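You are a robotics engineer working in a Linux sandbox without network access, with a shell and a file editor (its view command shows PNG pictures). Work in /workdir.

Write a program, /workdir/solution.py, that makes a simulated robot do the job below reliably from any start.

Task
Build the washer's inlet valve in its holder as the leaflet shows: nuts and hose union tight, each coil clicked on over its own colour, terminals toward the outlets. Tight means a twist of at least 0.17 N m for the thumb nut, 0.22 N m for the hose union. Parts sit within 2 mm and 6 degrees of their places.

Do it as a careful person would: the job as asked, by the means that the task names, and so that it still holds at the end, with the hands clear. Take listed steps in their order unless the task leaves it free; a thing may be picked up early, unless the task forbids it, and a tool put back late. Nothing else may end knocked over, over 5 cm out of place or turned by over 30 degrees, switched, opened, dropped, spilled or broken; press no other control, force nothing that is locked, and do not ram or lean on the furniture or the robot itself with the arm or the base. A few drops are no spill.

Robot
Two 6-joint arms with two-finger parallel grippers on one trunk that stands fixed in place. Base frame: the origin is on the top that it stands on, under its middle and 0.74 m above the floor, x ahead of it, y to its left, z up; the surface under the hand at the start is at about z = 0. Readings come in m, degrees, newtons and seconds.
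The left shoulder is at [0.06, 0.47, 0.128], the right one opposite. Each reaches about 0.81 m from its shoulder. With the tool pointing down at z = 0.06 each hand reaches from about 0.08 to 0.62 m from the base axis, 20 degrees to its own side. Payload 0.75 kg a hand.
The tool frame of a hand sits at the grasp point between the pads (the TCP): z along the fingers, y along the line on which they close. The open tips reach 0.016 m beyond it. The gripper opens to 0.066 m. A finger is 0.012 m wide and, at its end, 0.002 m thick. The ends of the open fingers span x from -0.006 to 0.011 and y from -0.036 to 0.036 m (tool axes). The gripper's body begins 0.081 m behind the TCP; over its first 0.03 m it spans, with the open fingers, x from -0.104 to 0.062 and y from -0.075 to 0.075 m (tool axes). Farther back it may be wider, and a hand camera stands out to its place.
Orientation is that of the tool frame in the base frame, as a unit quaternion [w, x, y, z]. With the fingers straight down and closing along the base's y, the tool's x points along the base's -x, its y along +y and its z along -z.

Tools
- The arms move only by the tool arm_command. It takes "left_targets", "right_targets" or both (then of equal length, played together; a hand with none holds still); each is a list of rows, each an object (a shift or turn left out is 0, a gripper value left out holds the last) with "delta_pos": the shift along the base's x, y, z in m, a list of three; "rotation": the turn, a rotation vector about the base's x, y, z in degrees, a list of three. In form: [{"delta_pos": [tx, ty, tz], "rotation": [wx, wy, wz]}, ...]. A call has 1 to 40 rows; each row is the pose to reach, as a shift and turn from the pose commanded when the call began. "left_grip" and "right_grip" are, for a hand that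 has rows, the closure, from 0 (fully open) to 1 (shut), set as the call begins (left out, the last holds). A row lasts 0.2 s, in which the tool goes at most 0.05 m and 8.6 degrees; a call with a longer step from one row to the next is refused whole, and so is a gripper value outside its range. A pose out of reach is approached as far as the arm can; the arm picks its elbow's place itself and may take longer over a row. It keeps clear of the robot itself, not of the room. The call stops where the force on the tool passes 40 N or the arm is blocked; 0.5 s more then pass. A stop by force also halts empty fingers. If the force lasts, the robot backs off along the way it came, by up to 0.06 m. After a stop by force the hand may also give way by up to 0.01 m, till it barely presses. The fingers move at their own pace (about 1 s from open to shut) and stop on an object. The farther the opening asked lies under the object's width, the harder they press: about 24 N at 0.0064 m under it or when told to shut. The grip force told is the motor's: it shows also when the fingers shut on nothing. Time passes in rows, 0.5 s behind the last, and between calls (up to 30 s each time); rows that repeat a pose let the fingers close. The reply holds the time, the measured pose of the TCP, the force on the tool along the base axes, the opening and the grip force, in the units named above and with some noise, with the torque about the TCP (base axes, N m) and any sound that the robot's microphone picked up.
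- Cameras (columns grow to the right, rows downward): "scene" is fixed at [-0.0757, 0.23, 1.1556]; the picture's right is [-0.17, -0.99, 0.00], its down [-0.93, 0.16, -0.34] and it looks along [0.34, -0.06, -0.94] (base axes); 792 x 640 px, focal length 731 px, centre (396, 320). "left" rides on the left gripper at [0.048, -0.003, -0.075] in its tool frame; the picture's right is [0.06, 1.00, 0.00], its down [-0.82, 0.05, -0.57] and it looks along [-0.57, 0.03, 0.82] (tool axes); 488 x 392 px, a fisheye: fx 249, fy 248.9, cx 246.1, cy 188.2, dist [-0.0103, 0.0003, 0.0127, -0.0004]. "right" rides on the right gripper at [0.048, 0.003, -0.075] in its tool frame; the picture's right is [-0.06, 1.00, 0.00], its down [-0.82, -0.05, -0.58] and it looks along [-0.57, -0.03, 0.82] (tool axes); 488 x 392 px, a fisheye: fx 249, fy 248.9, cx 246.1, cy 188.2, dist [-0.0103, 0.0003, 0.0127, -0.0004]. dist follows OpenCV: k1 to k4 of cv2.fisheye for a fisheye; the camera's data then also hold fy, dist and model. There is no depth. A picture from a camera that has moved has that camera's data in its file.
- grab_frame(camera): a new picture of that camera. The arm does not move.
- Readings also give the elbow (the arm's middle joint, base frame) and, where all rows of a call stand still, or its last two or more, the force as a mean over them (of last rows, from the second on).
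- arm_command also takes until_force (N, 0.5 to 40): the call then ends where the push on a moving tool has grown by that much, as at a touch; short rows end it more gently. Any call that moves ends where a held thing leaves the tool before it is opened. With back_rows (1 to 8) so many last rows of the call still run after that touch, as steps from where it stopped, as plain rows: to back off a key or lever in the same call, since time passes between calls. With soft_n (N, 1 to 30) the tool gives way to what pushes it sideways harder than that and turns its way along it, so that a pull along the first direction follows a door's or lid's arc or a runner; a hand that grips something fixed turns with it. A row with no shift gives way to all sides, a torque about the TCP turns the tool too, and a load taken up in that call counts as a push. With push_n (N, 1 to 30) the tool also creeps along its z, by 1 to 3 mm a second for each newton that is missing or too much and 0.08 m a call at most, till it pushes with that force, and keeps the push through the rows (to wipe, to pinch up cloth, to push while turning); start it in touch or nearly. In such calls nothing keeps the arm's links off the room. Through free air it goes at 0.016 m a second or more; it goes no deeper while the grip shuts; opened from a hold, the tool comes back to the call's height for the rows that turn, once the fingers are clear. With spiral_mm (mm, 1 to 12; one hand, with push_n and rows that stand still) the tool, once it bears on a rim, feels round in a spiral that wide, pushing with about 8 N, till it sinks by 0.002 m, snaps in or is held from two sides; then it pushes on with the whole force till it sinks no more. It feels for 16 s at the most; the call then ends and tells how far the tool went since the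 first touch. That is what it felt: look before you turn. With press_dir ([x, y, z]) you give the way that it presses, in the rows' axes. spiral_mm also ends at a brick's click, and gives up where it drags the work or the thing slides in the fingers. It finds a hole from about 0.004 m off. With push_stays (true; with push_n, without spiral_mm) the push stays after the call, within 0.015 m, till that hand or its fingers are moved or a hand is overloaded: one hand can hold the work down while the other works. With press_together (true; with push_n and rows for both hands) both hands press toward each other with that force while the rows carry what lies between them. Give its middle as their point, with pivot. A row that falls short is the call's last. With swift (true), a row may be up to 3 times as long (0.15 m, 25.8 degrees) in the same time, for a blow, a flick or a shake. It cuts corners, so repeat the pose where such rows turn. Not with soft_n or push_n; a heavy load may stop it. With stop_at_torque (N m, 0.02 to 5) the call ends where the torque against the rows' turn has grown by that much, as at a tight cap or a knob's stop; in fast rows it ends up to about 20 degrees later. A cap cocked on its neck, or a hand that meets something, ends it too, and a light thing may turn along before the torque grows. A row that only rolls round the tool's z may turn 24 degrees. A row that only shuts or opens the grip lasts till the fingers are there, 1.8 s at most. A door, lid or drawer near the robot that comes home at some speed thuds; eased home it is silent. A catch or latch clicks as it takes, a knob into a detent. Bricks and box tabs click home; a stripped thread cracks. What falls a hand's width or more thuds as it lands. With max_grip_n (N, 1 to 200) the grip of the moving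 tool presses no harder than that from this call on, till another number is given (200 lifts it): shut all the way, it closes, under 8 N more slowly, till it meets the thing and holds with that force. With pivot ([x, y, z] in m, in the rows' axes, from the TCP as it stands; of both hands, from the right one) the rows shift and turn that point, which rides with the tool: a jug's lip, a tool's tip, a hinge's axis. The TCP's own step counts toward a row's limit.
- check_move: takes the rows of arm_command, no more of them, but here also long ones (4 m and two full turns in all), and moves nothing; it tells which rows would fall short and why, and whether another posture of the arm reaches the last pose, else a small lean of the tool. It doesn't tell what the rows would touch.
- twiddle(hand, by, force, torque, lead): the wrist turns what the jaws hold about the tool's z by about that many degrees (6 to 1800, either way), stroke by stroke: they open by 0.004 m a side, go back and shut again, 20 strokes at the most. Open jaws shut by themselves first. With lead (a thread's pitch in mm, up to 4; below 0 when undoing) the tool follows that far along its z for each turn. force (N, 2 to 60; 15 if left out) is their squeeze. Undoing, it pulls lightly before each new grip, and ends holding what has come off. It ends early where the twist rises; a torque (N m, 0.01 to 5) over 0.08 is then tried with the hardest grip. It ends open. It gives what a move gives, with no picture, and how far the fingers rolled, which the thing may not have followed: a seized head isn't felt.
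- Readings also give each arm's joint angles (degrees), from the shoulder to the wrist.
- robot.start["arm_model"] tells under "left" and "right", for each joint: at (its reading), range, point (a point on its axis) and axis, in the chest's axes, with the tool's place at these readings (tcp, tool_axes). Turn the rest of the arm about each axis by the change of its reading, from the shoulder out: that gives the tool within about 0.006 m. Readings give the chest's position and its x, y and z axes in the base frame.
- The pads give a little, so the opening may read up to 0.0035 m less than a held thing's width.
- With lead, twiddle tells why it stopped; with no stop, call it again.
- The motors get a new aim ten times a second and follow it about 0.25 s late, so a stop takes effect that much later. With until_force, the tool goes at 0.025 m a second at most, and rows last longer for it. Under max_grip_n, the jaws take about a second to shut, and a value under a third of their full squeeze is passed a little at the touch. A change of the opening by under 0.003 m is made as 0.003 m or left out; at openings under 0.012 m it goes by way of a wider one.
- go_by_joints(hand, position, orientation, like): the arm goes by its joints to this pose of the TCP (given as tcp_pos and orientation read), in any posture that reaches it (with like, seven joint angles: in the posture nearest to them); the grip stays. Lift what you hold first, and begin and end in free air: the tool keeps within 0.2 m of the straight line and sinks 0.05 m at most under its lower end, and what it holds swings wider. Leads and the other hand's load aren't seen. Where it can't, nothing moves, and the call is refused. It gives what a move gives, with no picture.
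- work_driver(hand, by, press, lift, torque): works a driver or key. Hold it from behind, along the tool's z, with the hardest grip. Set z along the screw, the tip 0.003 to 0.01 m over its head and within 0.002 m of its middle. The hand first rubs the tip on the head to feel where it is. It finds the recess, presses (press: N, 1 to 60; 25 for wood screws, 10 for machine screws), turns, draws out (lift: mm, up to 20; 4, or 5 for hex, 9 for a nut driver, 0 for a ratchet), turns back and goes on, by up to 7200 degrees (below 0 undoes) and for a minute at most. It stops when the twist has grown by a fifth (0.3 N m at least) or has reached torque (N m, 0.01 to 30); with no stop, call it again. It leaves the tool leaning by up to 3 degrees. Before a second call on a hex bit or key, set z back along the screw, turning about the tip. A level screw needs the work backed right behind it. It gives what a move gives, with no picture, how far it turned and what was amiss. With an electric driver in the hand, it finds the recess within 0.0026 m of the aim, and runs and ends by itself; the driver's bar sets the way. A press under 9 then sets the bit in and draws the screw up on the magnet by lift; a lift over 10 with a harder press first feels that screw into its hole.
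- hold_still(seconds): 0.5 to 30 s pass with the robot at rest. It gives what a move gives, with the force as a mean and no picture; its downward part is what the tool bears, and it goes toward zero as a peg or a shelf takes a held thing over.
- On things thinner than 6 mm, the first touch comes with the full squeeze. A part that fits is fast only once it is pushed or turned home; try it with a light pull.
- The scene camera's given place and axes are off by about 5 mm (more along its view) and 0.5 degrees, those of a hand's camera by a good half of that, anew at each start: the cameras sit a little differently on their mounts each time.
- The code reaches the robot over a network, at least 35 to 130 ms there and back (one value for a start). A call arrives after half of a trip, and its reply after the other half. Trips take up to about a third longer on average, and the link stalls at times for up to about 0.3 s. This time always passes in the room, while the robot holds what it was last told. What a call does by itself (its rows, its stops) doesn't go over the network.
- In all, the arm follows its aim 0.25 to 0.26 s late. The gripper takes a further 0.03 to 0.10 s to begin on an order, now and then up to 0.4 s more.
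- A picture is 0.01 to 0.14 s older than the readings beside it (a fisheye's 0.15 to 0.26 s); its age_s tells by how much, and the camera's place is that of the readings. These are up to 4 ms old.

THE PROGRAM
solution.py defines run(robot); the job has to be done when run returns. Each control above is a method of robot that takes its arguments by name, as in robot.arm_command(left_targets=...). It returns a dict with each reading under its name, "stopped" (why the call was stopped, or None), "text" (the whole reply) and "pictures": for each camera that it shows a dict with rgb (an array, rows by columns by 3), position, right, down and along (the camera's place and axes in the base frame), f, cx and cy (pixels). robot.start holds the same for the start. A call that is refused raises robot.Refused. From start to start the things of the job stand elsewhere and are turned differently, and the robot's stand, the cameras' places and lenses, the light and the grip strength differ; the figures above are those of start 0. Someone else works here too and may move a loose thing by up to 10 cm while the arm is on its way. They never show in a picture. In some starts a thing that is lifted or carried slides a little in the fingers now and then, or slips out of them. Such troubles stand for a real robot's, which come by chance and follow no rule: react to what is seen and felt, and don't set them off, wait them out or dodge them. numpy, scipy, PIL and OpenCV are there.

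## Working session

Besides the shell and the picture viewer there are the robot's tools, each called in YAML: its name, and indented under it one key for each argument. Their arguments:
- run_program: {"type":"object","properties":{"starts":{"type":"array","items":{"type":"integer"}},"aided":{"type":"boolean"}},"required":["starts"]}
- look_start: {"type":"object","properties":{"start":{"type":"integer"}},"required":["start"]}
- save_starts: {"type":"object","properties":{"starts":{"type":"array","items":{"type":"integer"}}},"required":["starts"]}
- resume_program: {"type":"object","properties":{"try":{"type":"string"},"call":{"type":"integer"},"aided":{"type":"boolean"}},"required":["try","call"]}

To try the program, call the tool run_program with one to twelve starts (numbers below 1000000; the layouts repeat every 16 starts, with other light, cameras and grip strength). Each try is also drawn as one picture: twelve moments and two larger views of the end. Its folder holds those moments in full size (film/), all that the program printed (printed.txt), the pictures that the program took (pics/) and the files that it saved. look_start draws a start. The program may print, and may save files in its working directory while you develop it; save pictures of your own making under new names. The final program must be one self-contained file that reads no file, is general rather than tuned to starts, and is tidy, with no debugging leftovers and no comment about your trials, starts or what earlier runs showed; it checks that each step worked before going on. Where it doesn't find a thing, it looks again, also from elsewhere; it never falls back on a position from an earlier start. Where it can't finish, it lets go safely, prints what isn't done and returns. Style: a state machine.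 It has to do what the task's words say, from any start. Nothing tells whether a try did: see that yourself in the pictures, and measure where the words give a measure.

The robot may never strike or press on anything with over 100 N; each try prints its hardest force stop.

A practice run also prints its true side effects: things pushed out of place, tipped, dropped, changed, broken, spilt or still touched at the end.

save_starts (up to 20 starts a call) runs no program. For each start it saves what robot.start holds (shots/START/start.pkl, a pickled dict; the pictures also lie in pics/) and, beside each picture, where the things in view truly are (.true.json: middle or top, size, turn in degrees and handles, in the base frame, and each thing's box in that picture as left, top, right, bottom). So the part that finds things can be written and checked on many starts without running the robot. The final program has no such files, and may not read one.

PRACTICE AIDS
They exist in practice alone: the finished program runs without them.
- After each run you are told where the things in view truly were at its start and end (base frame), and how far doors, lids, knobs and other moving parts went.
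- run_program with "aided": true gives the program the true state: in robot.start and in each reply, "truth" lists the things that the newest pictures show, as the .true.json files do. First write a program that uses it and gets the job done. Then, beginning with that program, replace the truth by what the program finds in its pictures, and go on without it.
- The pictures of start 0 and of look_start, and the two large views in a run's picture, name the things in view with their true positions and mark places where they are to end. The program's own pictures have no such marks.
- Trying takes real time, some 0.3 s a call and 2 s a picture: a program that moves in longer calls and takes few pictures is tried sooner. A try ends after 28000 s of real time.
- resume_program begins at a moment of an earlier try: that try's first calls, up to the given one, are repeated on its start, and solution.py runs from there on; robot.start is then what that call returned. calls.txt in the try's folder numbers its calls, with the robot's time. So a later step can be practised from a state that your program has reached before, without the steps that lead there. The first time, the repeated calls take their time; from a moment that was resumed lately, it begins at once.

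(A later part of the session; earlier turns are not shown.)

```bash
cd /workdir; cat src/g_see.py src/h_room.py
```

```text
# ---------------------------------------------------------------- finding things by their edges

def in_sight(view, points, blockers=()):
    """The points' pixels, and which of them nothing is known to hide."""
    pixels = view.pixels(points)
    shown = sample(view.clear, pixels[None])[0] > 0.99
    for thing in blockers:
        shown &= ~thing.hides(view.pose.p, points)
    return pixels, shown


def nearest_edges(view, pixels, normals, reach):
    """How many pixels along each normal the likeliest edge lies, and how sure an edge it is (0 to 1)."""
    steps = np.arange(-reach - 1.5, reach + 1.51, 0.5)
    lines = pixels[:, None] + steps[:, None] * normals[:, None]
    along = normals[:, None, ::-1] * (1, -1)
    profile = sum(sample(view.image, lines + k * along, cv2.INTER_CUBIC) for k in (-1, 0, 1)) / 3
    slope = np.linalg.norm(profile[:, 2:] - profile[:, :-2], axis=2)
    before, at, after = slope[:, :-2], slope[:, 1:-1], slope[:, 2:]
    merit = np.sqrt(at) * (at >= before) * (at > after) * np.exp(-0.85 * (steps[2:-2] / reach) ** 2)
    best = np.arange(len(pixels)), merit.argmax(1)
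    contrast = at[best] * (merit[best] > 0) / (profile[:, 2:-2].mean(2)[best] + 60)
    offsets = steps[2:-2][best[1]] + 0.5 * np.clip(peak_offset(before[best], at[best], after[best]), -1, 1)
    return offsets, np.clip(contrast / 0.14, 0, 1) ** 2


FLAT = np.array([10 * MM, 10 * MM, 0.2 * MM, 0.1 * DEG, 0.1 * DEG, 10 * DEG])
IN_POCKET = np.array([1 * MM, 1 * MM, 0.1 * MM, 0.03 * DEG, 0.03 * DEG, 0.5 * DEG])
LOOSE = np.repeat([5 * MM, 10 * DEG], 3)


def fit(kind, pose, views, spread=FLAT, reaches=(4, 3, 2, 1.5, 1.5), blockers=(), axes=np.eye(3)):
    """The thing near this pose whose edges lie best on those in the views; spread (along axes) holds it back."""
    both = np.kron(np.eye(2), axes)
    stiffness, guess, support = both @ np.diag(spread ** -2.0) @ both.T, pose, 0.0
    if not kind.period:
        stiffness[3:, 3:] += np.outer(pose.R[:, 2], pose.R[:, 2]) / (0.1 * DEG) ** 2
    for reach in reaches:
        normal, pull, found, sought = stiffness.copy(), stiffness @ pose.way_to(guess), 0.0, 0
        for view in views:
            points, ways = kind.edges(pose.inverse(view.pose.p))
            points, ways = pose(points), ways @ pose.R.T
            pixels, shown = in_sight(view, points, blockers)
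            if shown.sum() < 6:
                continue
            points, ways, pixels = points[shown], ways[shown], pixels[shown]
            slopes = np.stack([view.pixels(points + 1e-5 * axis) - pixels for axis in np.eye(3)], 1) / 1e-5
            along = np.einsum("nk,nkc->nc", ways, slopes)
            normals = unit(along[:, ::-1] * (1, -1) + 1e-9)
            offsets, sure = nearest_edges(view, pixels, normals, reach)
            shift = np.einsum("nkc,nc->nk", slopes, normals)
            jacobian = np.hstack([shift, np.cross(points - pose.p, shift)])
            share = np.minimum(np.linalg.norm(along, axis=1) * kind.step / 3, 1)
            weights = share * sure / (1 + (offsets / (0.3 * reach + 0.2)) ** 2) ** 2
            normal += jacobian.T @ (jacobian * weights[:, None])
            pull += jacobian.T @ (weights * offsets)
            found, sought = found + (share * sure * np.exp(-offsets ** 2)).sum(), sought + share.sum()
        way = np.linalg.solve(normal, pull)
        pose, support = pose.moved(way[:3], way[3:]), found / (sought + 5)
    return Thing(kind, pose, support)


def best_fit(kind, poses, views, spread=FLAT, **options):
    """The best of the fits that begin at each of these poses."""
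    return max((fit(kind, pose, views, spread, **options) for pose in poses), key=lambda thing: thing.support)


def fit_around(kind, pose, views, blockers):
    """The best fit within some millimetres of a pose."""
    shifts = np.linspace(-5 * MM, 5 * MM, 9 if kind.radius < 5 * MM else 5)
    rough = [fit(kind, pose.moved((x, y, 0)), views, reaches=(2 if len(shifts) > 5 else 3, 2), blockers=blockers)
             for x, y in product(shifts, repeat=2)]
    likeliest = [thing.pose for thing in sorted(rough, key=lambda thing: -thing.support)[:3]]
    return best_fit(kind, likeliest, views, reaches=(2, 1.5, 1.5), blockers=blockers)


def blind_to(things, view):
    """The same view with the edges of these things left out."""
    blind = copy.copy(view)
    blind.clear = view.clear.copy()
    for thing in things:
        points, ways = thing.kind.edges(thing.pose.inverse(view.pose.p))
        ends = np.stack([view.pixels(thing.pose(points + s * thing.kind.step * ways)) for s in (-0.6, 0.6)], 1)
        shown = in_sight(view, thing.pose(points), thing.neighbours(things))[1]
        cv2.polylines(blind.clear, ends[shown].round().astype(np.int32), False, 0, 2)
    return blind


def colours_at(view, points, blockers):
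    """The colours of those points that are in sight."""
    pixels, shown = in_sight(view, points, blockers)
    return sample(view.image, pixels[None])[0][shown]


def colour_of(thing, views, spots=None, blockers=()):
    """The usual colour at a thing's spots (all over its largest piece, if it is fallen), in shares of the table's."""
    points = thing.pose(np.array(spots) * MM if spots else thing.kind.bulk if thing.fallen else thing.kind.spots)
    colours = np.vstack([colours_at(view, points, blockers) / view.arm.table_colour for view in views])
    return np.median(colours, 0) if len(colours) else np.ones(3)


class EdgeMaps:
    """Level edges on which the views agree, as maps of a part of the table, one for each height asked for."""

    CELL, LAYER = 1.25 * MM, 4 * MM
    NEAR = 0.24         # how far from a camera's foot its picture is used

    def __init__(self, views, low, high):
        self.views, self.low, self.high, self.maps = views, low, high, {}
        self.size = np.ceil((high - low) / self.CELL).astype(int)

    def at(self, height):
        """Edges as complex numbers whose angle is twice that of their normals."""
        level = round(height / MM)
        if level not in self.maps:
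            total, weight = np.zeros(self.size, np.complex64), np.full(self.size, 1e-3, np.float32)
            for view in self.views:
                middle = (view.pose.p[:2] + 0.05 * view.pose.R[:2, 2] - self.low) / self.CELL
                first, last = (np.clip(middle + s * self.NEAR / self.CELL, 0, self.size).astype(int) for s in (-1, 1))
                if (last - first).min() < 8:
                    continue
                x, y = np.meshgrid(*(self.low[k] + self.CELL * np.arange(first[k], last[k]) for k in (0, 1)), indexing="ij")
                points = np.stack([x, y, 0 * x + level * MM], -1)
                pixels = view.pixels(points)
                shade = np.log(sample(view.image, pixels) + 25)
                gx, gy = (cv2.Sobel(shade, -1, k, 1 - k, scale=1 / 8) for k in (0, 1))
                edges = ((gx + 1j * gy) ** 2).sum(2) / ((gx * gx + gy * gy).sum(2) + 0.07 ** 2)
                drop, squared = view.pose.p[2] - level * MM, ((points - view.pose.p) ** 2).sum(2)
                trust = sample(view.clear, pixels) * (0.15 * drop / np.maximum(squared, 0.15 * drop)) ** 2
                window = np.s_[first[0]:last[0], first[1]:last[1]]
                total[window] += trust * edges
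                weight[window] += trust
            self.maps[level] = total / (weight + 0.05)
        return self.maps[level]

    def candidates(self, kind, stance, count):
        """The likeliest poses of a kind of thing that rests as in this one, each with its score."""
        pooled = 2 if kind.radius > 50 * MM else 1
        cell = pooled * self.CELL
        points, ways = kind.edges(stance.inverse(EZ))
        points, ways = stance(points), ways @ stance.R.T
        reach = np.hypot(*points[:, :2].T).max()
        half, levels, layers = int(reach / cell) + 2, np.round(points[:, 2] / self.LAYER), []
        for level in np.unique(levels):
            chosen = (levels == level) & (np.abs(ways[:, 2]) < 0.6)
            if chosen.sum() > 2:
                edges = self.at(points[chosen, 2].mean())
                parts = [cv2.blur(part.copy(), (2 * pooled - 1,) * 2)[::pooled, ::pooled].copy() for part in (edges.real, edges.imag)]
                layers.append((points[chosen, :2] @ (1, 1j), ways[chosen, :2] @ (1j, -1), parts))
        best, best_yaw = np.zeros((2,) + layers[0][2][0].shape, np.float32)
        period = 2 * np.pi if np.sin(stance.tilt) > 0.1 else kind.period
        for yaw in np.arange(0, period or 1e-9, min(2 * cell / reach, 10 * DEG)):
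            score = 0
            for places, normals, parts in layers:
                places, pattern = places * np.exp(1j * yaw) / cell, np.zeros((2 * half + 1,) * 2, np.complex64)
                cells = tuple(np.round(part).astype(int) + half for part in (places.real, places.imag))
                np.add.at(pattern, cells, (normals * np.exp(1j * yaw)) ** 2)
                score += sum(cv2.filter2D(edges, -1, part.copy(), borderType=cv2.BORDER_CONSTANT)
                             for edges, part in zip(parts, (pattern.real, pattern.imag)))
            best_yaw[score > best] = yaw
            best = np.maximum(best, score)
        found, total = [], sum(len(layer[0]) for layer in layers)
        for _ in range(count):
            i, j = np.unravel_index(best.argmax(), best.shape)
            found.append((best[i, j] / total, upright(*(self.low + cell * np.array([i, j])), 0, best_yaw[i, j]) @ stance))
            cv2.circle(best, (int(j), int(i)), int(12 * MM / cell), -1, -1)
        return found


def best_views(kind, pose, views, count=6):
    """The views that show a thing there largest and most fully."""
    def merit(view):
        return in_sight(view, pose(kind.corners))[1].mean() ** 2 / np.linalg.norm(view.pose.p - pose.p) ** 2

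    return sorted(views, key=merit, reverse=True)[:count]


# ---------------------------------------------------------------- room for the hand

class Room:
    """The things that were found, and where the table is bare besides."""

    CELL = 4 * MM
    LOW, HIGH = np.array([-0.15, -0.65]), np.array([0.85, 0.75])
    AREA = np.array([(-0.03, -0.45), (0.66, 0.54)])     # the corners of the part in which things are sought
    LEAN = 0.3          # whatever else stands on the table (the leaflet) is taken to lean back by this much

    def __init__(self):
        self.things, self.mishaps = [], []      # a mishap is a pose at which the hand lately met with trouble
        self.grid = np.stack(np.meshgrid(*map(np.arange, self.LOW, self.HIGH, [self.CELL] * 2), [0], indexing="ij"), -1)[:, :, 0]
        self.free = np.zeros(self.grid.shape[:2], np.float32)

    def map_table(self, views):
        bare, seen = np.zeros((2,) + self.free.shape)
        for view in views:
            pixels = view.pixels(self.grid)
            weight = sample(view.clear, pixels) * (((self.grid - view.pose.p) ** 2).sum(2) < 0.4 ** 2)
            bare, seen = bare + weight * sample(table_mask(view.image, view.arm), pixels), seen + weight
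        known = cv2.morphologyEx((bare > 0.3 * seen + 0.1).astype(np.uint8), cv2.MORPH_OPEN, np.ones((5, 5)))
        for thing in self.things:
            near = thing.distance(self.grid.reshape(-1, 3) + thing.pose.p[2] * EZ) < 16 * MM
            known |= near.reshape(known.shape)
        known = cv2.morphologyEx(known, cv2.MORPH_CLOSE, np.ones((5, 5)))
        self.free = self.CELL * (cv2.distanceTransform(known, cv2.DIST_L2, 5) - cv2.distanceTransform(1 - known, cv2.DIST_L2, 5))

    def from_unknown(self, points):
        cells = (points[None, :, 1::-1] - self.LOW[::-1]) / self.CELL
        return sample(self.free, cells)[0] + self.LEAN * points[:, 2]

    def from_things(self, points, but=()):
        distance = np.full(len(points), 0.1)
        for thing in self.things:
            near = np.linalg.norm(points - thing.pose.p, axis=1) < thing.kind.radius + thing.kind.height + 0.04
            if thing not in but and near.any():
                distance[near] = np.minimum(distance[near], thing.distance(points[near]))
        return distance

    def of_kind(self, kind):
        return [thing for thing in self.things if thing.kind is kind]


class Grip:
    """How a kind of thing is taken: between which heights and across what width (mm), and in which ways.
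    It is put in only with the hand at one of the pitches; a spare pitch will do to move it about on the table.
    The fingers need room only till it is within drop (mm) of its seat."""

    def __init__(self, span, width, pitches=(0,), spare=(), yaws=(0,), spots=((0, 0),), rolls=(0,), squeeze=66,
                 turns=False, drop=0):
        self.span, self.width, self.turns, self.drop = np.array(span) * MM, width * MM, turns, drop * MM
        self.shut, self.wide = max(width - squeeze, 0) * MM, self.width + 2 * PICK_GAP
        self.detour = 2.5 if spare else 6           # the cost beyond which setting it down halfway is weighed
        self.ways, self.spare_ways = (
            [(abs(pitch) / 25 + (abs(roll) / 8) ** 2 + np.hypot(*np.subtract(spot, spots[0])) / 15,
              self.tool_pose(np.array(spot) * MM, yaw * DEG, pitch * DEG, roll * DEG))
             for pitch in chosen for yaw in yaws for spot in spots for roll in rolls] for chosen in (pitches, spare))

    def tool_pose(self, spot, yaw, pitch, roll):
        """The tool's pose in the thing's frame."""
        axes = hand_axes(yaw, pitch) @ turn(roll * EX)
        middle = self.span.mean()
        depth = (middle - self.span[0] - 4.2 * MM * abs(np.sin(pitch))) / np.cos(pitch)
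        across = 0 if self.turns else 3.7 * MM - 0.09 * depth       # what is to be turned is held on the wrist's axis
        return Pose(np.r_[spot, middle] - axes @ (across, 0, 16.5 * MM - depth), axes)


class Pinch:
    """How a thing is taken where it fell: at which of its points and across what width (mm), closing along which of its
    axes. Let go askew by up to leeway (degrees), it still drops onto its foot."""

    def __init__(self, point, width, leeway, axis=EY, squeeze=66):
        self.point, self.width, self.leeway, self.axis = np.array(point) * MM, width * MM, leeway * DEG, axis
        self.shut, self.wide = max(width - squeeze, 0) * MM, (width + 7) * MM


PICK_GAP, PLACE_GAP = 5 * MM, 2.5 * MM      # between a finger and the thing, on the way down and up
TIP_CORNERS = np.array([(x, 0, 16.5) for x in (-0.6, 7.9)]) * MM


def lift_needed(tool, floor):
    """How far the tool has to rise for its tips to be above that height."""
    return max(floor - tool(TIP_CORNERS)[:, 2].min(), 0)


def stance_cost(arm, room, tool, opening, but):
    """How awkward it is for the hand to stand there and rise from there; infinite where it cannot."""
    points = tool(hand_points(opening))
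    bulk = np.linalg.norm(points - tool.p, axis=1) > 0.07       # far from the tips, the hand's place is less sure
    clearance = points[bulk, 2].min() - 4 * MM if points[:, 2].min() > 0 else 0
    for rise in (0, 12 * MM, 24 * MM):
        if clearance > 0.4 * MM:
            clearance = min(clearance, (room.from_things(points + rise * EZ, but) - 4 * MM * bulk).min())
    clearance = min(clearance, np.hypot(*(points - arm.shoulder)[:, :2].T).min() - arm.GIRTH)
    joints = arm.posture(tool) if clearance > 0.4 * MM else None
    intrusion = max(0.01 - room.from_unknown(points).min(), 0)
    if joints is None or intrusion > 0.05 or arm.posture(tool.raised(0.04)) is None:
        return np.inf
    elbow, bend, wrist = np.degrees(joints[[2, 4, 5]])
    mishaps = np.reshape([tool.way_to(pose) for pose in room.mishaps], (-1, 6)) / (0.04, 0.04, 0.1, 0.5, 0.5, 0.5)
    return (4 * np.exp(-clearance / (3 * MM)) + intrusion / 0.01 + 3 * np.exp(-(mishaps ** 2).sum(1)).sum()
            + min(min(mast_gap(tool), mast_gap(tool.raised(0.11))) / (6 * MM) - 1, 0) ** 2
            + (max(55 - elbow, 0, elbow - 140, 40 - bend) / 15) ** 2 + (wrist / 150) ** 4)


class Route:
    """A way for one arm to bring a thing from where it is to a goal, which for a relay is on the table."""

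    def __init__(self, cost, arm, grip, hold, start, goal, relay=False):
        self.cost, self.arm, self.grip, self.hold = cost, arm, grip, hold
        self.start, self.goal, self.relay = start, goal, relay


def cheapest(found):
    return sorted((route for route in found if route.cost < np.inf), key=lambda route: route.cost)


def routes(arm, room, thing, goal, grip, start=None, spare=False):
    """The arm's ways of doing that, best first."""
    found, start = [], start or thing.pose
    if max(arm.radius(start.p), arm.radius(goal.p)) < 0.72:
        for cost, hold in sorted(grip.ways + grip.spare_ways * spare, key=lambda way: way[0]):
            if any(route.cost < cost + 0.6 for route in found):
                break
            hold = hold.raised(lift_needed(hold, 0.5 * MM - min(start.p[2], goal.p[2])))
            ends = [sorted(((stance_cost(arm, room, pose.raised(rise) @ hold, grip.width + 2 * gap, [thing]), k, pose)
                            for k, pose in enumerate(thing.kind.alike(end))), key=lambda entry: entry[:2])[:3]
                    for end, gap, rise in ((start, PICK_GAP, 0), (goal, PLACE_GAP, grip.drop))]
            found += [Route(cost + a + b, arm, grip, hold, first, last) for a, _, first in ends[0] for b, _, last in ends[1]]
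    return cheapest(found)


def free_spots(arms, room, thing, count):
    """Places on the bare table that these arms reach well, the best first."""
    spots = room.grid[::3, ::3].reshape(-1, 3)
    spots = spots[((spots[:, :2] > room.AREA[0] + 0.06) & (spots[:, :2] < room.AREA[1] - 0.06)).all(1)]
    space = np.minimum(room.from_unknown(spots), room.from_things(spots + 5 * MM * EZ, [thing])) - thing.kind.radius
    reach = np.max([abs(np.linalg.norm(spots[:, :2] - arm.shoulder[:2], axis=1) - 0.35) for arm in arms], 0)
    merit = np.minimum(space, 0.045 * (3 - len(arms))) - reach + np.minimum(np.linalg.norm(spots, axis=1), 0.17) - (space < 0.015)
    for _ in range(count):
        best = merit.argmax()
        merit[np.linalg.norm(spots - spots[best], axis=1) < 0.04] = -np.inf
        if space[best] > 5 * MM:
            yield spots[best]


def asides(room, thing, route):
    """The ways of leaving a route's load on a free spot instead, best first."""
    arm, grip, hold = route.arm, route.grip, route.hold
    goals = [upright(*spot, yaw * DEG) for spot in free_spots([arm], room, thing, 3) for yaw in range(0, 360, 45)]
    return cheapest(Route(stance_cost(arm, room, goal @ hold, grip.wide, [thing]), arm, grip, hold, route.start, goal, True)
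                    for goal in goals)


def relays(giver, taker, room, thing, goal, grip):
    """The giver's ways of setting a thing down on the table where the taker can fetch it to the goal, best first."""
    found = []
    for spot in free_spots((giver, taker), room, thing, 4):
        spot = upright(*spot, goal.yaw)
        first = routes(giver, room, thing, spot, grip, spare=True)
        second = first and routes(taker, room, thing, goal, grip, spot)
        found += [Route(route.cost + second[0].cost, giver, grip, route.hold, route.start, route.goal, True)
                  for route in first if second]
        if any(route.cost < 3 for route in found):
            break
    return cheapest(found)


# ---------------------------------------------------------------- standing a fallen thing up

STEEP, LEVEL = np.radians([-46, -40, -34, -26, 34, 42, 48, 54]), np.radians([-20, 0, 20])     # pitches of the hand


def pinchings(arm, room, thing, start, pitches):
    """The arm's ways of taking a thing where it fell, as routes that go nowhere, best first."""
    found, lying = [], Thing(thing.kind, start)
    for rank, pinch in enumerate(PINCHES.get(thing.kind, ())):
        poses = sorted(thing.kind.alike(start)[:12], key=lambda pose: abs(pose.R[2] @ pinch.axis))
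        slants = np.abs([pose.R[2] @ pinch.axis for pose in poses])
        for pose, side, pitch in product(poses[:(slants < min(slants[0] + 0.1, 0.35)).sum()], (-1, 1), pitches):
            across = side * pose.R @ pinch.axis
            axes = hand_axes(np.arctan2(-across[0], across[1]), pitch)
            axes = turn(np.cross(axes[:, 1], across)) @ axes
            for depth in (12, 14.5):
                tool = Pose(pose(pinch.point) - axes @ np.array([3.3, 0, depth]) * MM, axes)
                tool = tool.raised(lift_needed(tool, lying.bottom + 0.9 * MM))
                cost = stance_cost(arm, room, tool, pinch.wide, [thing]) + max(pitch, 0) + 0.3 * rank + 0.5 * (depth - 12)
                if cost < np.inf and min(lying.distance(tool.raised(rise)(hand_points(pinch.wide))).min()
                                         for rise in (0, 8 * MM, 16 * MM)) > 1 * MM:
                    found.append(Route(cost, arm, pinch, pose.inverse @ tool, pose, pose))
                    break
    return cheapest(found)


def tippings(arm, room, thing, start, pitches, tilt):
    """The arm's ways of setting a fallen thing down on a free spot at about that tilt, best first."""
    kind, options, found = thing.kind, {}, []
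    for taking, pitch in product(pinchings(arm, room, thing, start, pitches), pitches):
        lying = Thing(kind, kind.grounded(kind.centred(hand_axes(0, pitch) @ taking.hold.R.T)))
        askew = abs(lying.pose.tilt - tilt) / (20 * DEG if tilt else min(taking.grip.leeway, 20 * DEG if pitches is LEVEL else np.inf))
        if askew < 1:
            cost = taking.cost + 3 * askew ** 2 + (lying.middle[2] - 15 * MM) / (8 * MM) * (kind is COIL)
            pose = lying.pose.raised(lift_needed(lying.pose @ taking.hold, 0.9 * MM))
            options.setdefault((pitch, round(pose.tilt / DEG), round(lying.top / MM)), (cost, taking, pose))
    spots = list(free_spots([arm], room, thing, 5)) if options else []
    for cost, taking, lying in sorted(options.values(), key=lambda option: option[0]):
        if not any(route.cost < cost + 0.6 for route in found):
            for spot, heading in product(spots, np.arange(8) * 45 * DEG):
                goal = upright(*spot, arm.azimuth(spot) + heading) @ lying
                more = stance_cost(arm, room, goal @ taking.hold, taking.grip.wide, [thing])
                found.append(Route(cost + more, arm, taking.grip, taking.hold, taking.start, goal, True))
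    return cheapest(found)


def turnings(arms, room, thing):
    """The ways of giving a fallen thing a quarter turn toward standing, or of moving a thing to where it is easier to take."""
    def best(start, pitches, tilt):
        return cheapest(route for arm in arms for route in tippings(arm, room, thing, start, pitches, tilt))

    stance = min(thing.kind.stances, key=lambda stance: abs(stance.tilt - thing.pose.tilt))
    if not thing.fallen:
        return best(thing.pose, LEVEL, 0)
    tilt = 90 * DEG if thing.pose.tilt > 150 * DEG else 0
    found = best(thing.pose, STEEP, tilt)
    if not any(route.cost < 6 for route in found):
        for move in best(thing.pose, LEVEL, stance.tilt)[:8]:
            move.cost += min([route.cost for route in best(move.goal, STEEP, tilt)] + [12]) + 1
            found.append(move)
            if move.cost < 6:
                break
    return cheapest(found)
```

```bash
cd /workdir; cat src/i_steps.py src/j_find.py
```

```text
# ---------------------------------------------------------------- the leaflet's steps

LEANS = (0, -15, -25, 15, 25, 35)
GRIPS = {
    BODY: Grip((4, 16.5), 32, (0, 10, 20), yaws=(90,), spots=((0, 30), (0, 33))),
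    DIAPHRAGM: Grip((10, 16), 12, LEANS, squeeze=7.5),
    PLUNGER: Grip((17, 30), 7, LEANS),
    TUBE: Grip((25, 42), 17.3, LEANS),
    PLATE: Grip((-3.5, 7.5), 32, (0, 15, 25, 35), spots=((0, 0), (-12, 0)), rolls=(0, -4, 4, -8, 8), drop=2.5),
    NUT: Grip((3, 14), 22, spare=LEANS[1:], turns=True),
    STRAINER: Grip((18, 28), 12, LEANS),
    SEAL: Grip((0.5, 5.5), 24, spare=LEANS[1:], squeeze=3.2),
    UNION: Grip((4, 19), 35, spare=LEANS[1:], turns=True),
    COIL: Grip((18, 26), 30, spare=LEANS[1:], yaws=(90, -90)),
}
PINCHES = {
    BODY: [Pinch((0, 30, 10), 32, 20, EX), Pinch((-60, 0, 14), 36, 20), Pinch((60, 0, 14), 36, 20)],
    DIAPHRAGM: [Pinch((0, 0, 1.5), 23, 45, squeeze=11), Pinch((0, 0, 12), 12, 45, squeeze=7.5)],
    PLUNGER: [Pinch((0, 0, 21), 7, 3), Pinch((0, 0, 9), 7, 3)],
    TUBE: [Pinch((0, 0, 6.5), 30, 25), Pinch((0, 0, 20), 17.3, 25), Pinch((0, 0, 33), 17.3, 25)],
    PLATE: [Pinch((x, 0, 2), 32, 20) for x in (0, -20, 20, -45, 45, -65, 65)],
    NUT: [Pinch((0, 0, 8.6), 22, 25), Pinch((0, 7, 7), 14, 25, EZ)],
    STRAINER: [Pinch((0, 0, 14), 24, 35), Pinch((0, 0, 5), 17.2, 35), Pinch((0, 0, 23), 12, 35)],
    SEAL: [Pinch((0, 0, 3), 24, 45, squeeze=3.2)],
    UNION: [Pinch((0, 0, 10), 35, 35), Pinch((0, 0, 32), 17, 35)],
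    COIL: [Pinch((0, 0, 13), 30, 30, EX), Pinch((0, -4, 10.5), 38, 30)],
}
THREADS = {NUT: (1 * MM, 0.17), UNION: (1.8 * MM, 0.22)}      # pitch, and twist when tight
MOUTHS = {PLUNGER: [(0, 0, z) for z in (10, 11, 12)], TUBE: spots_round(10, 4.3)}     # dark till it sits in its seat
STRADDLE = {BODY: (27, 24), DIAPHRAGM: (6, 16), PLUNGER: (0, 30), TUBE: (6, 42), PLATE: (22, 4), STRAINER: (6, 28),
            SEAL: (17, 5), COIL: (21, 26)}      # opening and height (mm) at which the fingertips can press a thing down


class Step:
    """One thing to put in. Its seat is in the body's frame; it meets its guides at these heights above the seat, and
    comes to rest on its thread at rest above it."""

    def __init__(self, name, kind, seat, *guides, rest=0.0):
        self.name, self.kind, self.seat = name, kind, Pose(np.array(seat) * MM)
        self.guides, self.entry, self.rest = np.array(guides) * MM, guides[0] * MM, rest * MM


SIDES = {-80: "left", -40: "left", 0: "middle", 40: "right", 80: "right"}
BODY_IN_HOLDER = Pose((0, -15 * MM, 12 * MM))
STEPS = ([Step("valve body", BODY, (0, 0, 0), 13)]
         + [Step(SIDES[x] + " diaphragm", DIAPHRAGM, (x, 0, 15), 9) for x in BORES]
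         + [Step(SIDES[x] + " plunger", PLUNGER, (x, 0, 21), 10) for x in BORES]
         + [Step(SIDES[x] + " guide tube", TUBE, (x, 0, 19.5), 31.5, 11.5) for x in BORES]
         + [Step("clamp plate", PLATE, (0, 0, 28), 33.5, 19.5)]
         + [Step(SIDES[x] + " thumb nut", NUT, (x, 0, 32), 16, rest=5.7) for x in STUDS]
         + [Step("strainer", STRAINER, (0, INLET, 32), 13), Step("seal", SEAL, (0, INLET, 32 + FLANGE), 11.8),
            Step("hose union", UNION, (0, INLET, 37.7), 8.5, rest=5.6)]
         + [Step(SIDES[x] + " coil", COIL, (x, 0, 32), 29.5) for x in (0, -40, 40)])


# ---------------------------------------------------------------- telling the things apart

TRUNK = 0.07        # the radius of the robot's own foot
HUES = {"red": 8 * DEG, "yellow": 48 * DEG, "green": 100 * DEG}      # against the table's colour
RACK_HOLES = (-15.3 * MM, 24.7 * MM, 64.7 * MM)     # along the rack, away from the peg that holds the seal


def hue(colour):
    return np.angle(np.log(colour) @ np.exp(2j * np.pi * np.arange(3) / 3))


def redness(colour):
    return np.log(colour[0] / colour[2])


def by_colour(coils, colours):
    """Shares out these colours among the coils."""
    def mismatch(names):
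        return sum(wrapped(hue(coil.colour) - HUES[name]) ** 2 for coil, name in zip(coils, names))

    return dict(zip(min(permutations(colours, len(coils)), key=mismatch), coils))


def ring_colours(body, views):
    """The colours of the three outlets' rings, in the order of the bores."""
    hues = [hue(colour_of(body, views, [(x + across, -22, 15.2) for across in (-1.5, 0, 1.5)], [body])) for x in BORES]
    return [list(HUES)[rank] for rank in np.argsort(np.argsort(hues))]


def coloured_like(kind, colour):
    """Whether a colour, in shares of the table's, is one that this kind of thing can have."""
    red, green = np.log(colour[:2] / colour[2])
    grey = 0.1 < red < 0.75 and abs(green - 0.4 * red) < 0.15
    return {DIAPHRAGM: colour[0] < 0.3 and colour.max() < 0.7, STRAINER: red < -0.1 and colour[2] > 0.65,
            PLUNGER: -0.2 < red < 0.85 and colour[2] > 0.45,
            TUBE: grey and colour[0] > 1.1, UNION: grey and 0.6 < colour[0] < 1.9, PLATE: grey,
            NUT: red > 0.75 and green > 0.5 * red and colour[0] > 0.35,
            SEAL: red > 0.8 and green < 0.65 * red and colour[0] > 0.5,
            COIL: max(red, green) > 0.25 and colour.max() > 0.35}.get(kind, True)


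def stands_free(thing, views, others):
    """Whether bare table shows round a thing, wherever the others do not hide it: not so round a printed picture, or
    at the table's edge."""
    points = circle_points(thing.middle * (1, 1, 0), thing.kind.radius + 30 * MM, EX, EY, 4 * MM)[0]
    bare = np.concatenate([table_mask(colours_at(view, points, others + [thing]), view.arm)
                           for view in best_views(thing.kind, thing.pose, views)])
    return bare.sum() + 4 > (0.65 if thing.fallen else 0.45) * len(bare)


def right_way_up(coil, views):
    """A coil that stands on one of its ends is upright if its terminals show from above, as a thin line of brass."""
    ends = sorted([coil.pose, COIL.flipped(coil.pose)], key=lambda pose: pose.tilt)
    across = ends[0](np.array([(x, y, 24.5) for y in np.linspace(-21.8, -16.2, 9) for x in (-5.5, -3.5, 3.5, 5.5)]) * MM)
    lines = []
    for view in views:
        colours = colours_at(view, across, []) / view.arm.table_colour
        if len(colours) == len(across):
            brass = (colours[:, 1] - colours[:, 2]).reshape(9, 4).mean(1)
            lines += [brass[k] - max(brass[:k].min(), brass[k + 1:].min()) for k in (3, 4, 5)]
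    say("brass", np.array(lines))  # DEV
    if lines:
        coil.pose = ends[int(max(lines) < 0.08)]
    return coil


def apart(thing, others):
    return all(other.distance(thing.pose([(0, 0, 0.75 * thing.kind.height)]))[0] > 2 * MM for other in others)


def surest(found, views, count, things):
    """The first so many of these (merit, thing) that look like their kind and do not take each other's room."""
    kept = []
    for merit, thing in sorted(found, key=lambda entry: -entry[0]):
        if (len(kept) < count and apart(thing, kept) and coloured_like(thing.kind, thing.colour)
                and stands_free(thing, views, things)):
            kept.append(thing)
    return kept


def seen_in(views, thing, things, spread=FLAT, **options):
    """A thing, with its colour, as the best of these views show it among the other things."""
    views, blockers = best_views(thing.kind, thing.pose, views), thing.neighbours(things)
    if thing.kind is PLUNGER and spread is FLAT:        # so thin that one edge is easily taken for the other
        seen = fit_around(PLUNGER, thing.pose, views, blockers)
    else:
        seen = fit(thing.kind, thing.pose, views, spread, blockers=blockers, **options)
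    seen.colour = colour_of(seen, views, blockers=blockers)
    return seen


def racked(rack, views, things):
    """The plungers that stand in a rack, greyer than its wood. The seal, if it is there, tells which end has the holes."""
    pegs = [rack.pose.inverse(seal.pose.p)[0] for seal in things if seal.kind is SEAL and rack.distance([seal.pose.p])[0] < 0.012]
    shifts = [(x, y, 0) for x, y in product((-1.2 * MM, 0, 1.2 * MM), repeat=2)]
    for side, x in product([side for side in (-1, 1) if all(side * peg < 0.04 for peg in pegs)], RACK_HOLES):
        hole = rack.pose @ Pose((side * x, 0, 5 * MM))
        near = best_views(PLUNGER, hole, views)
        seen = best_fit(PLUNGER, map(hole.moved, shifts), near, IN_POCKET, reaches=(1.5, 1.5, 1.5), blockers=[rack])
        seen.colour = colour_of(seen, near)
        if seen.support > 0.25 and redness(seen.colour) < 0.8 * redness(colour_of(rack, near)):
            yield seen


def find(kind, height, maps, count, things):
    """Up to so many things of a kind, besides these things, that stand as they were laid out."""
    if kind is PLUNGER:
        found = [(seen.support, seen) for rack in things if rack.kind is RACK for seen in racked(rack, maps.views, things)]
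    else:
        seen = [(score, seen_in(maps.views, Thing(kind, pose), things))
                for score, pose in maps.candidates(kind, Pose(height * EZ), count + (2 if kind.period else 8))
                if apart(Thing(kind, pose), things)]
        found = [(score + thing.support, thing) for score, thing in seen if thing.support > 0.42]
    return surest([(merit, thing) for merit, thing in found if apart(thing, things)], maps.views, count, things)


def rests(thing, things):
    """Whether a thing there would touch the table or something else, and reach into nothing."""
    edges, core = thing.pose(joined(piece.edges(EZ, 3 * MM) for piece in thing.kind.shape)[0]), thing.pose(thing.kind.core)
    near = thing.neighbours(things)
    return (abs(min([edges[:, 2].min()] + [other.gap(edges).min() for other in near])) < 3 * MM
            and all((other.gap(core) < -1 * MM).mean() < 0.1 for other in near))


def strangers(views, things):
    """Places where several views show something small on the bare table that is none of these things."""
    places, found = [], []
    for view in views:
        _, _, stats, centres = cv2.connectedComponentsWithStats((table_mask(view.image, view.arm) * view.clear == 0).astype(np.uint8))
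        for area, ray in zip(stats[1:, cv2.CC_STAT_AREA], view.lens.rays(centres[1:]) @ view.pose.R.T):
            reach = (view.pose.p[2] - 8 * MM) / max(-ray[2], 1e-3)
            place = view.pose.p + reach * ray
            if reach < 0.5 and 8 * MM < np.sqrt(area) * reach / view.lens.focal[0] < 50 * MM and not any(
                    thing.distance([place])[0] < 15 * MM or np.linalg.norm(thing.middle - place) < 25 * MM for thing in things):
                places.append(place)
    places = np.reshape([place for place in places if np.linalg.norm(place) > TRUNK], (-1, 3))
    while len(places):
        near = np.linalg.norm(places[:, None] - places, axis=2) < 15 * MM
        most = near[near.sum(1).argmax()]
        if most.sum() < 2:
            break
        found.append(places[most].mean(0))
        places = places[np.linalg.norm(places - found[-1], axis=1) > 0.06]
    return found


def lying_at(kind, place, views, things):
    """The thing on the table there, in whichever stance and turn its edges fit best."""
    spot = Thing(kind, upright(*place[:2]))
    poses = [spot.pose.moved(rotation=yaw * DEG * EZ) @ stance for stance in kind.stances
             for yaw in range(0, 360 if kind.period or np.sin(stance.tilt) > 0.1 else 1, 30)]
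    best = best_fit(kind, poses, best_views(kind, spot.pose, views, 4), reaches=(5, 3, 2, 1.5), blockers=spot.neighbours(things))
    return seen_in(views, best, things)


def find_lost(kind, height, maps, count, things):
    """As find, for things that may have fallen: they lie anyhow, on the table or on and against what stands there."""
    views = [blind_to(things, view) for view in maps.views]
    rest, lying = EdgeMaps(views, maps.low, maps.high), []
    for stance in kind.stances:
        lying += islice(((score, pose) for score, pose in rest.candidates(kind, stance, 60)
                         if stands_free(Thing(kind, pose), maps.views, things)), count + 6)
    perched = list(lying)
    for base in things:
        corners = base.pose(base.kind.corners)[:, :2]
        low, high = np.maximum(corners.min(0) - 25 * MM, maps.low), np.minimum(corners.max(0) + 25 * MM, maps.high)
        if base.kind in (HOLDER, RACK, STAND) and (high - low).min() > 30 * MM:
            above = EdgeMaps(views, low, high)
            perched += [one for z in range(4, 53 if base.kind is HOLDER else 21, 8) for stance in kind.stances
                        for one in above.candidates(kind, stance.raised(z * MM), 3)]
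    perched = [(score, pose) for score, pose in perched
               if all(np.median(other.distance(pose.raised(8 * MM)(kind.spots))) > 2 * MM for other in things)]
    seen = [(0.05, seen_in(views, Thing(kind, pose), things)) for _, pose in lying]
    seen += [(0, seen_in(views, Thing(kind, pose), things, LOOSE, reaches=(6, 4, 3, 2, 1.5, 1.5)))
             for _, pose in sorted(perched, key=lambda entry: -entry[0])[:40]]
    places = strangers(maps.views, things)[:count + 3]
    for _, thing in sorted(seen, key=lambda entry: -entry[1].support)[:6]:
        if thing.bottom < 3 * MM and all(np.linalg.norm(thing.middle - place) > 15 * MM for place in places):
            places.append(thing.middle)
    seen += [(0.05, lying_at(kind, place, views, things)) for place in places]
    found = [(bonus + thing.support, thing) for bonus, thing in seen if thing.support > 0.42 and rests(thing, things)]
    if height:
        found += [(0.15 + kind.faint + thing.support, thing) for thing in find(kind, height, maps, count, things)]
    for merit, thing in sorted(found, key=lambda entry: -entry[0])[:4]: say('   cand', thing, thing.pose.tilt / DEG, merit, thing.colour)  # DEV
    return [right_way_up(thing, best_views(kind, thing.pose, maps.views)) if kind is COIL and np.sin(thing.pose.tilt) < 0.4
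            else thing for thing in surest(found, maps.views, count, things)]
```

```bash
cd /workdir; sed -n 1,300p src/k_job.py
```

```text
# ---------------------------------------------------------------- the job

# Poses round each shoulder: radius, azimuth, height, heading from the azimuth, pitch.
SURVEY = {
    "left": [(.45, -60, .14, 0, -20), (.5, -60, .14, -120, -20), (.4, -60, .14, -40, -20), (.4, -60, .1, 80, -20),
             (.5, -75, .14, 80, -20), (.45, -70, .08, 40, 0), (.3, -75, .14, -120, -20), (.3, -80, .09, 0, 25),
             (.25, -90, .14, 40, -20), (.2, -105, .14, 40, -20), (.25, -60, .09, -60, 0), (.35, -45, .1, 40, 25),
             (.3, -45, .14, -40, -20), (.25, -30, .14, -80, -20), (.25, -15, .14, -120, -20),
             (.25, -15, .14, -80, -20), (.25, -15, .14, 120, -20), (.25, -30, .14, 120, -20)],
    "right": [(.45, 45, .14, 40, -20), (.5, 45, .1, 40, -20), (.5, 30, .1, 40, -20), (.4, 30, .09, 40, 25),
              (.45, 30, .1, 0, -20), (.45, 45, .1, 0, -20), (.5, 45, .1, -40, -20), (.5, 45, .14, -120, -20),
              (.55, 60, .09, 0, 25), (.5, 75, .14, -80, -20), (.45, 75, .14, -120, -20), (.3, 75, .14, -120, -20),
              (.2, 75, .14, -80, -20), (.25, 75, .14, 0, -20), (.32, 80, .14, 0, -20), (.35, 55, .09, 60, 0),
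              (.3, 35, .12, -40, 0)]}
PARK = {"left": (.24, -35, .2, 0, 0), "right": (.24, 20, .2, 0, 0)}
STOCK = ((HOLDER, 1, 0), (BODY, 1, 0), (PLATE, 1, 14), (RACK, 1, 0), (SEAL, 1, 22), (COIL, 3, 0), (UNION, 1, 0),
         (NUT, 2, 0), (TUBE, 3, 0), (DIAPHRAGM, 3, 0), (STRAINER, 1, 0), (PLUNGER, 3, 5))   # count, height (mm)
FINGERTIPS = Pose(16.5 * MM * EZ)               # on the wrist's axis
PADS = Pose(np.array([3.7, 0, 16.5]) * MM)      # between the middles of the tips
IN_HAND = np.array([1.5 * MM, 0.2 * MM, 2 * MM, 0.3 * DEG, 3 * DEG, 0.3 * DEG])     # along the tool's axes
UNMOVED = np.array([0.4 * MM, 0.2 * MM, 0.2 * MM, 0.3 * DEG, 0.3 * DEG, 0.3 * DEG])
IN_SEAT = np.array([1 * MM, 1 * MM, 3 * MM, 4 * DEG, 4 * DEG, 3 * DEG])
SEATED = np.array([2 * MM, 2 * MM, 2.5 * MM, 6 * DEG, 6 * DEG, 5 * DEG])
FEELERS = MM * np.array([0 * EX, 0 * EX, EX, -EX, EY, -EY, 2 * EX, -2 * EX])      # how to aim off, try by try


def round_shoulder(arm, radius, azimuth, z, heading, pitch):
    place = arm.shoulder[:2] + radius * np.array([np.cos(azimuth * DEG), np.sin(azimuth * DEG)])
    return Pose(np.r_[place, z], hand_axes((azimuth + heading) * DEG, pitch * DEG))


class Job:
    """A state machine: each state is a method that returns the next one, or raises Trouble."""

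    PATIENCE = 20       # troubles that one step may meet

    def __init__(self, robot):
        self.robot = robot
        self.arms = [Arm(robot, side) for side in ("left", "right")]
        self.arm = self.arms[0]             # the one that works; the other is parked
        self.room, self.built, self.todo = Room(), [], list(STEPS)
        self.calibration_views, self.surveys = [], 0
        self.leads = []                     # places where a missing thing may lie
        self.troubles = self.misses = self.tamps = 0        # in this step; a miss is a time it did not go in
        self.thing = self.held = None       # the thing being put in, and its pose in the tool's frame
        self.felt_home = False              # whether the hand felt it reach its seat, come tight or click

    def run(self):
        state = self.begin
        while state:
            checkpoint(self, state)  # DEV
            try:
                state = state()
            except (Trouble, self.robot.Refused) as trouble:
                print("%s: %s" % (self.todo[0].name if self.todo else "end", trouble))
                self.troubles += 1
                state = self.after_trouble(state)

    def after_trouble(self, state):
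        if state == self.finish:
            return None
        if state == self.give_up:
            return self.finish
        if self.troubles > self.PATIENCE:
            return self.give_up
        if state in (self.screw, self.screw_again, self.press, self.tamp):
            return self.let_go
        if state in (self.locate, self.take):
            self.room.mishaps.append(self.route.start @ self.route.hold)
        return state if state == self.survey else self.recover

    # ------------------------------------------------------------ moving about

    def use(self, arm):
        if arm is not self.arm:
            self.park()
            arm.read(self.arm.reply)
            self.arm = arm

    def nearer_arm(self, point):
        return min(self.arms, key=lambda arm: arm.radius(point))

    def park(self):
        self.travel(round_shoulder(self.arm, *PARK[self.arm.side]))

    @property
    def skyline(self):
        """The height of the tallest thing."""
        return max([0.05] + [thing.top for thing in self.built])

    @property
    def hang(self):
        """How far the hand or its load reaches under the TCP."""
        return max(20 * MM, self.arm.pose.p[2] - self.load.bottom) if self.held else 20 * MM

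    @property
    def load(self):
        return Thing(self.thing.kind, self.arm.pose @ self.held)

    def travel(self, goal, opening=None):
        """Goes to a pose over the top of everything."""
        arm, height = self.arm, self.skyline + 28 * MM + self.hang
        arm.move(*arm.way_up(arm.pose, height), *arm.way_up(goal, height)[::-1], goal, opening=opening)

    def rise(self, top):
        """Draws the hand and its load slowly up till they are clear of that height."""
        self.arm.move(*self.arm.way_up(self.arm.pose, top + 6 * MM + self.hang), pace=0.008)

    def look_from(self, places):
        """Views from those of these poses round the shoulder that the arm can take."""
        arm, views = self.arm, []
        for radius, azimuth, z, heading, pitch in places:
            z = max(z, self.skyline + 0.05) if self.built else z
            for back in (0, 0.04, 0.08):
                pose = round_shoulder(arm, radius - back, azimuth, z, heading, pitch)
                if mast_gap(pose) > 0 and arm.posture(pose) is not None:
                    (arm.move if views else self.travel)(pose, opening=arm.WIDEST)
                    views.append(arm.view())
                    break
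        return views

    def look_round(self, point, spread):
        """Views of a place from four sides."""
        self.use(self.nearer_arm(point))
        arm = self.arm
        radius, azimuth = np.clip(arm.radius(point), 0.2 + spread, 0.5 - spread), arm.azimuth(point)
        return self.look_from([(radius + spread * out, (azimuth + spread * side / radius) / DEG, 0.12, heading, -20)
                               for out, side, heading in ((0, 1, -100), (-1, 0, -30), (1, 0, 30), (0, -1, 100))])

    # ------------------------------------------------------------ finding the things

    def begin(self):
        self.arm = self.arms[1]
        self.use(self.arms[0])
        return self.survey

    def survey(self):
        """Looks all over the table, from other places each time; the first views also calibrate the arms."""
        change = np.array([-0.01, 4, 0, 12, 0]) * (0, 1, -1)[self.surveys % 3]
        self.surveys += 1
        views = []
        for arm in sorted(self.arms, key=lambda arm: arm is not self.arm):
            self.use(arm)
            views += self.look_from(SURVEY[arm.side] + change)
        if not self.room.things:
            self.calibration_views += views
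            if min(calibrate(self.arms, self.calibration_views)) < 150:
                raise Trouble("the hands' views of the table do not agree")
        self.calibration_views = []
        self.take_stock(views, Room.AREA)
        self.room.map_table(views)
        self.leads = strangers(views, self.room.things) if self.missing else []
        return self.survey if self.missing and self.surveys == 1 else self.choose

    def search(self):
        """Looks for the step's thing where it was last, then wherever something unknown showed, then everywhere."""
        if self.thing:
            self.room.things.remove(self.thing)
            self.leads, self.thing = [self.thing.middle], None
        kind, visited = self.todo[0].kind, []
        known = len(self.room.of_kind(kind))
        while self.leads and len(visited) < 4:
            place = self.leads.pop(0)
            views = self.look_round(place, 0.06)
            self.take_stock(views, place[:2] + [[-0.17], [0.17]], place)
            if len(self.room.of_kind(kind)) > known and HOLDER not in self.missing:
                return self.choose
            visited.append(place)
            self.leads += [lead for lead in strangers(views, self.room.things)
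                           if np.linalg.norm(np.array(visited + self.leads) - lead, axis=1).min() > 0.06]
            say("leads", *self.leads)  # DEV
        self.troubles += 3
        return self.survey

    @property
    def missing(self):
        return [kind for kind, count, _ in STOCK if len(self.room.of_kind(kind)) < count]

    def take_stock(self, views, window, middle=None):
        """Forgets the loose things that the views no longer show, and adds the missing ones that they do show."""
        room, maps = self.room, EdgeMaps(views, *window)
        for thing in list(room.things):
            if thing not in self.built and thing.kind not in (HOLDER, STAND) and (
                    middle is None or np.linalg.norm(thing.pose.p - middle) < 0.065 + thing.kind.radius):
                room.things.remove(thing)
                seen = seen_in(views, thing, room.things)
                in_rack = thing.kind is PLUNGER and not thing.fallen and thing.bottom > 3 * MM      # better found by its hole
                if seen.support > 0.38 and coloured_like(seen.kind, seen.colour) and not in_rack:
                    room.things.append(seen)
                else: say("forgot", seen)  # DEV
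        for kind, count, usual in STOCK:
            missing = count - len(room.of_kind(kind))
            if missing:
                lost = self.surveys > 1 or middle is not None
                found = (find_lost if lost else find)(kind, usual * MM, maps, missing, room.things)
                room.things += found + [Thing(STAND, plate.pose.raised(-usual * MM)) for plate in found
                                        if kind is PLATE and not room.of_kind(STAND) and plate.bottom > 13 * MM]
                if found: say("found", *found)  # DEV

    # ------------------------------------------------------------ fetching

    def choose(self):
        """Picks the thing for the next step, the arm and the way to hold it."""
        if not self.todo:
            return self.finish
        self.step = step = self.todo[0]
        loose = [thing for thing in self.room.of_kind(step.kind) if thing not in self.built]
        if step.kind is COIL:
            colours = [self.rings[BORES.index(round(later.seat.p[0] / MM))] for later in self.todo]
            loose = [coil for colour, coil in by_colour(loose, colours).items() if colour == colours[0]]
        if not loose or not self.room.of_kind(HOLDER):
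            raise Trouble("not found")
        relayed = self.thing
        for thing in sorted(loose, key=lambda thing: (thing is not relayed, np.linalg.norm(thing.pose.p - self.seat().p))):
            found = not thing.fallen and self.bringings(thing, thing is relayed) or turnings(self.arms, self.room, thing)
            if found:
                break
        else:
            raise Trouble("no hand can bring it from where it is")
        self.thing, self.route = thing, min(found, key=lambda route: route.cost + route.relay)
        self.grip, self.felt_home, self.route.arm.clicked = self.route.grip, False, False
        self.turned = self.seat().inverse @ self.route.goal
        say("==", step.name, self.route.arm.side, self.route.cost, "relay" * self.route.relay, "r", self.route.arm.radius(self.route.start.p), self.route.arm.radius(self.route.goal.p), "lean", np.arccos(-(self.route.start @ self.route.hold).R[2, 2]) / DEG, np.arccos(-(self.route.goal @ self.route.hold).R[2, 2]) / DEG, "tilt", self.route.start.tilt / DEG, self.route.goal.tilt / DEG)  # DEV
        return self.locate

    def bringings(self, thing, relayed):
        """The ways of bringing a standing thing to its seat, with one hand or by way of the table."""
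        goal, grip = self.seat(), GRIPS[thing.kind]
        found = [route for arm in self.arms for route in routes(arm, self.room, thing, goal, grip)]
        if any(route.cost < grip.detour or relayed for route in found):
            return found
        return found + relays(self.nearer_arm(thing.pose.p), self.nearer_arm(goal.p), self.room, thing, goal, grip)

    def seat(self):
        if self.step.kind is BODY:
            return self.room.of_kind(HOLDER)[0].pose @ BODY_IN_HOLDER
        return self.built[0].pose @ self.step.seat

    def holding(self):
        arm, grip = self.arm, self.grip
        least = grip.shut - 2 * MM if grip.shut else grip.width - 5 * MM
        return arm.squeeze > 0.8 and least < arm.opening < grip.width + 1 * MM

    @property
    def load_kind(self):
        """The load's shape in the fingers; the soft things, which are not squeezed all the way, give."""
        share = min((self.arm.opening + 1 * MM) / self.grip.width, 1) if self.grip.shut else 1
        return self.thing.kind.squashed(share)

    def locate(self):
        """Brings the open hand over the thing and finds its exact place."""
        route, thing = self.route, self.thing
        self.use(route.arm)
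        arm, kind, blockers = self.arm, thing.kind, thing.neighbours(self.room.things)
        tool, opening = route.start @ route.hold, self.grip.wide
        above = tool.raised(lift_needed(tool, thing.top + 8 * MM))
        if kind is PLUNGER:         # only its long sides show well, so it takes two views to place it
            self.travel(above.raised(15 * MM), opening)
            views = [arm.side_view()]
            arm.move(above)
        else:
            self.travel(above, opening)
            views = []
        views.append(arm.view())
        seen = fit_around(kind, route.start, views, blockers)
        say("look", seen, route.start.way_to(seen.pose))  # DEV
        if kind is NUT and self.troubles <= self.PATIENCE:
            flipped = fit_around(kind, kind.flipped(route.start), views, blockers)
            say("flipped", flipped.support)  # DEV
            if flipped.support > max(seen.support + 0.07, 0.4):
                thing.pose, self.troubles = flipped.pose, self.troubles + 1
                return self.choose
        if seen.support < 0.35 - kind.faint:
            raise Trouble("it is no longer where it was")
        thing.pose = seen.pose
        return self.take

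    def take(self):
        """Grips the thing, sees how it lies in the fingers and lifts it."""
        arm, thing, kind = self.arm, self.thing, self.thing.kind
        tool, blockers = thing.pose @ self.route.hold, thing.neighbours(self.room.things)
        if isinstance(self.grip, Pinch):
            arm.settle(tool.raised(arm.height_over(tool)), side=1 * MM, height=3 * MM, yaw=3 * DEG)
        arm.move(tool, pace=0.012)
        arm.settle(tool, side=0.8 * MM, height=0.8 * MM, yaw=(1 if kind.period else 2 if thing.fallen else 5) * DEG)
        arm.grip(self.grip.shut)
        view = arm.view()
        if not self.holding():
            raise Trouble("the fingers did not get it")
        across = view.tool.R[:, 1]
        centred = thing.pose.moved(across * (across @ (view.tool.p - tool.p)))
        gripped = fit(self.load_kind, centred, [view], reaches=(3, 2, 1.5, 1.5), blockers=blockers)
        plain = kind is not PLUNGER and gripped.support > 0.35 and np.linalg.norm(gripped.middle - Thing(kind, centred).middle) < 2 * MM
        self.held = view.tool.inverse @ (gripped.pose if plain else centred)
        self.held_look = self.load_in(view, [self.held], blockers).pose
        say("gripped", arm.tries, arm.opening, arm.squeeze, gripped.support, plain, centred.way_to(gripped.pose), self.held.way_to(self.held_look))  # DEV
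        arm.move(arm.pose.raised(0.02), pace=0.008)
        return self.carry
```

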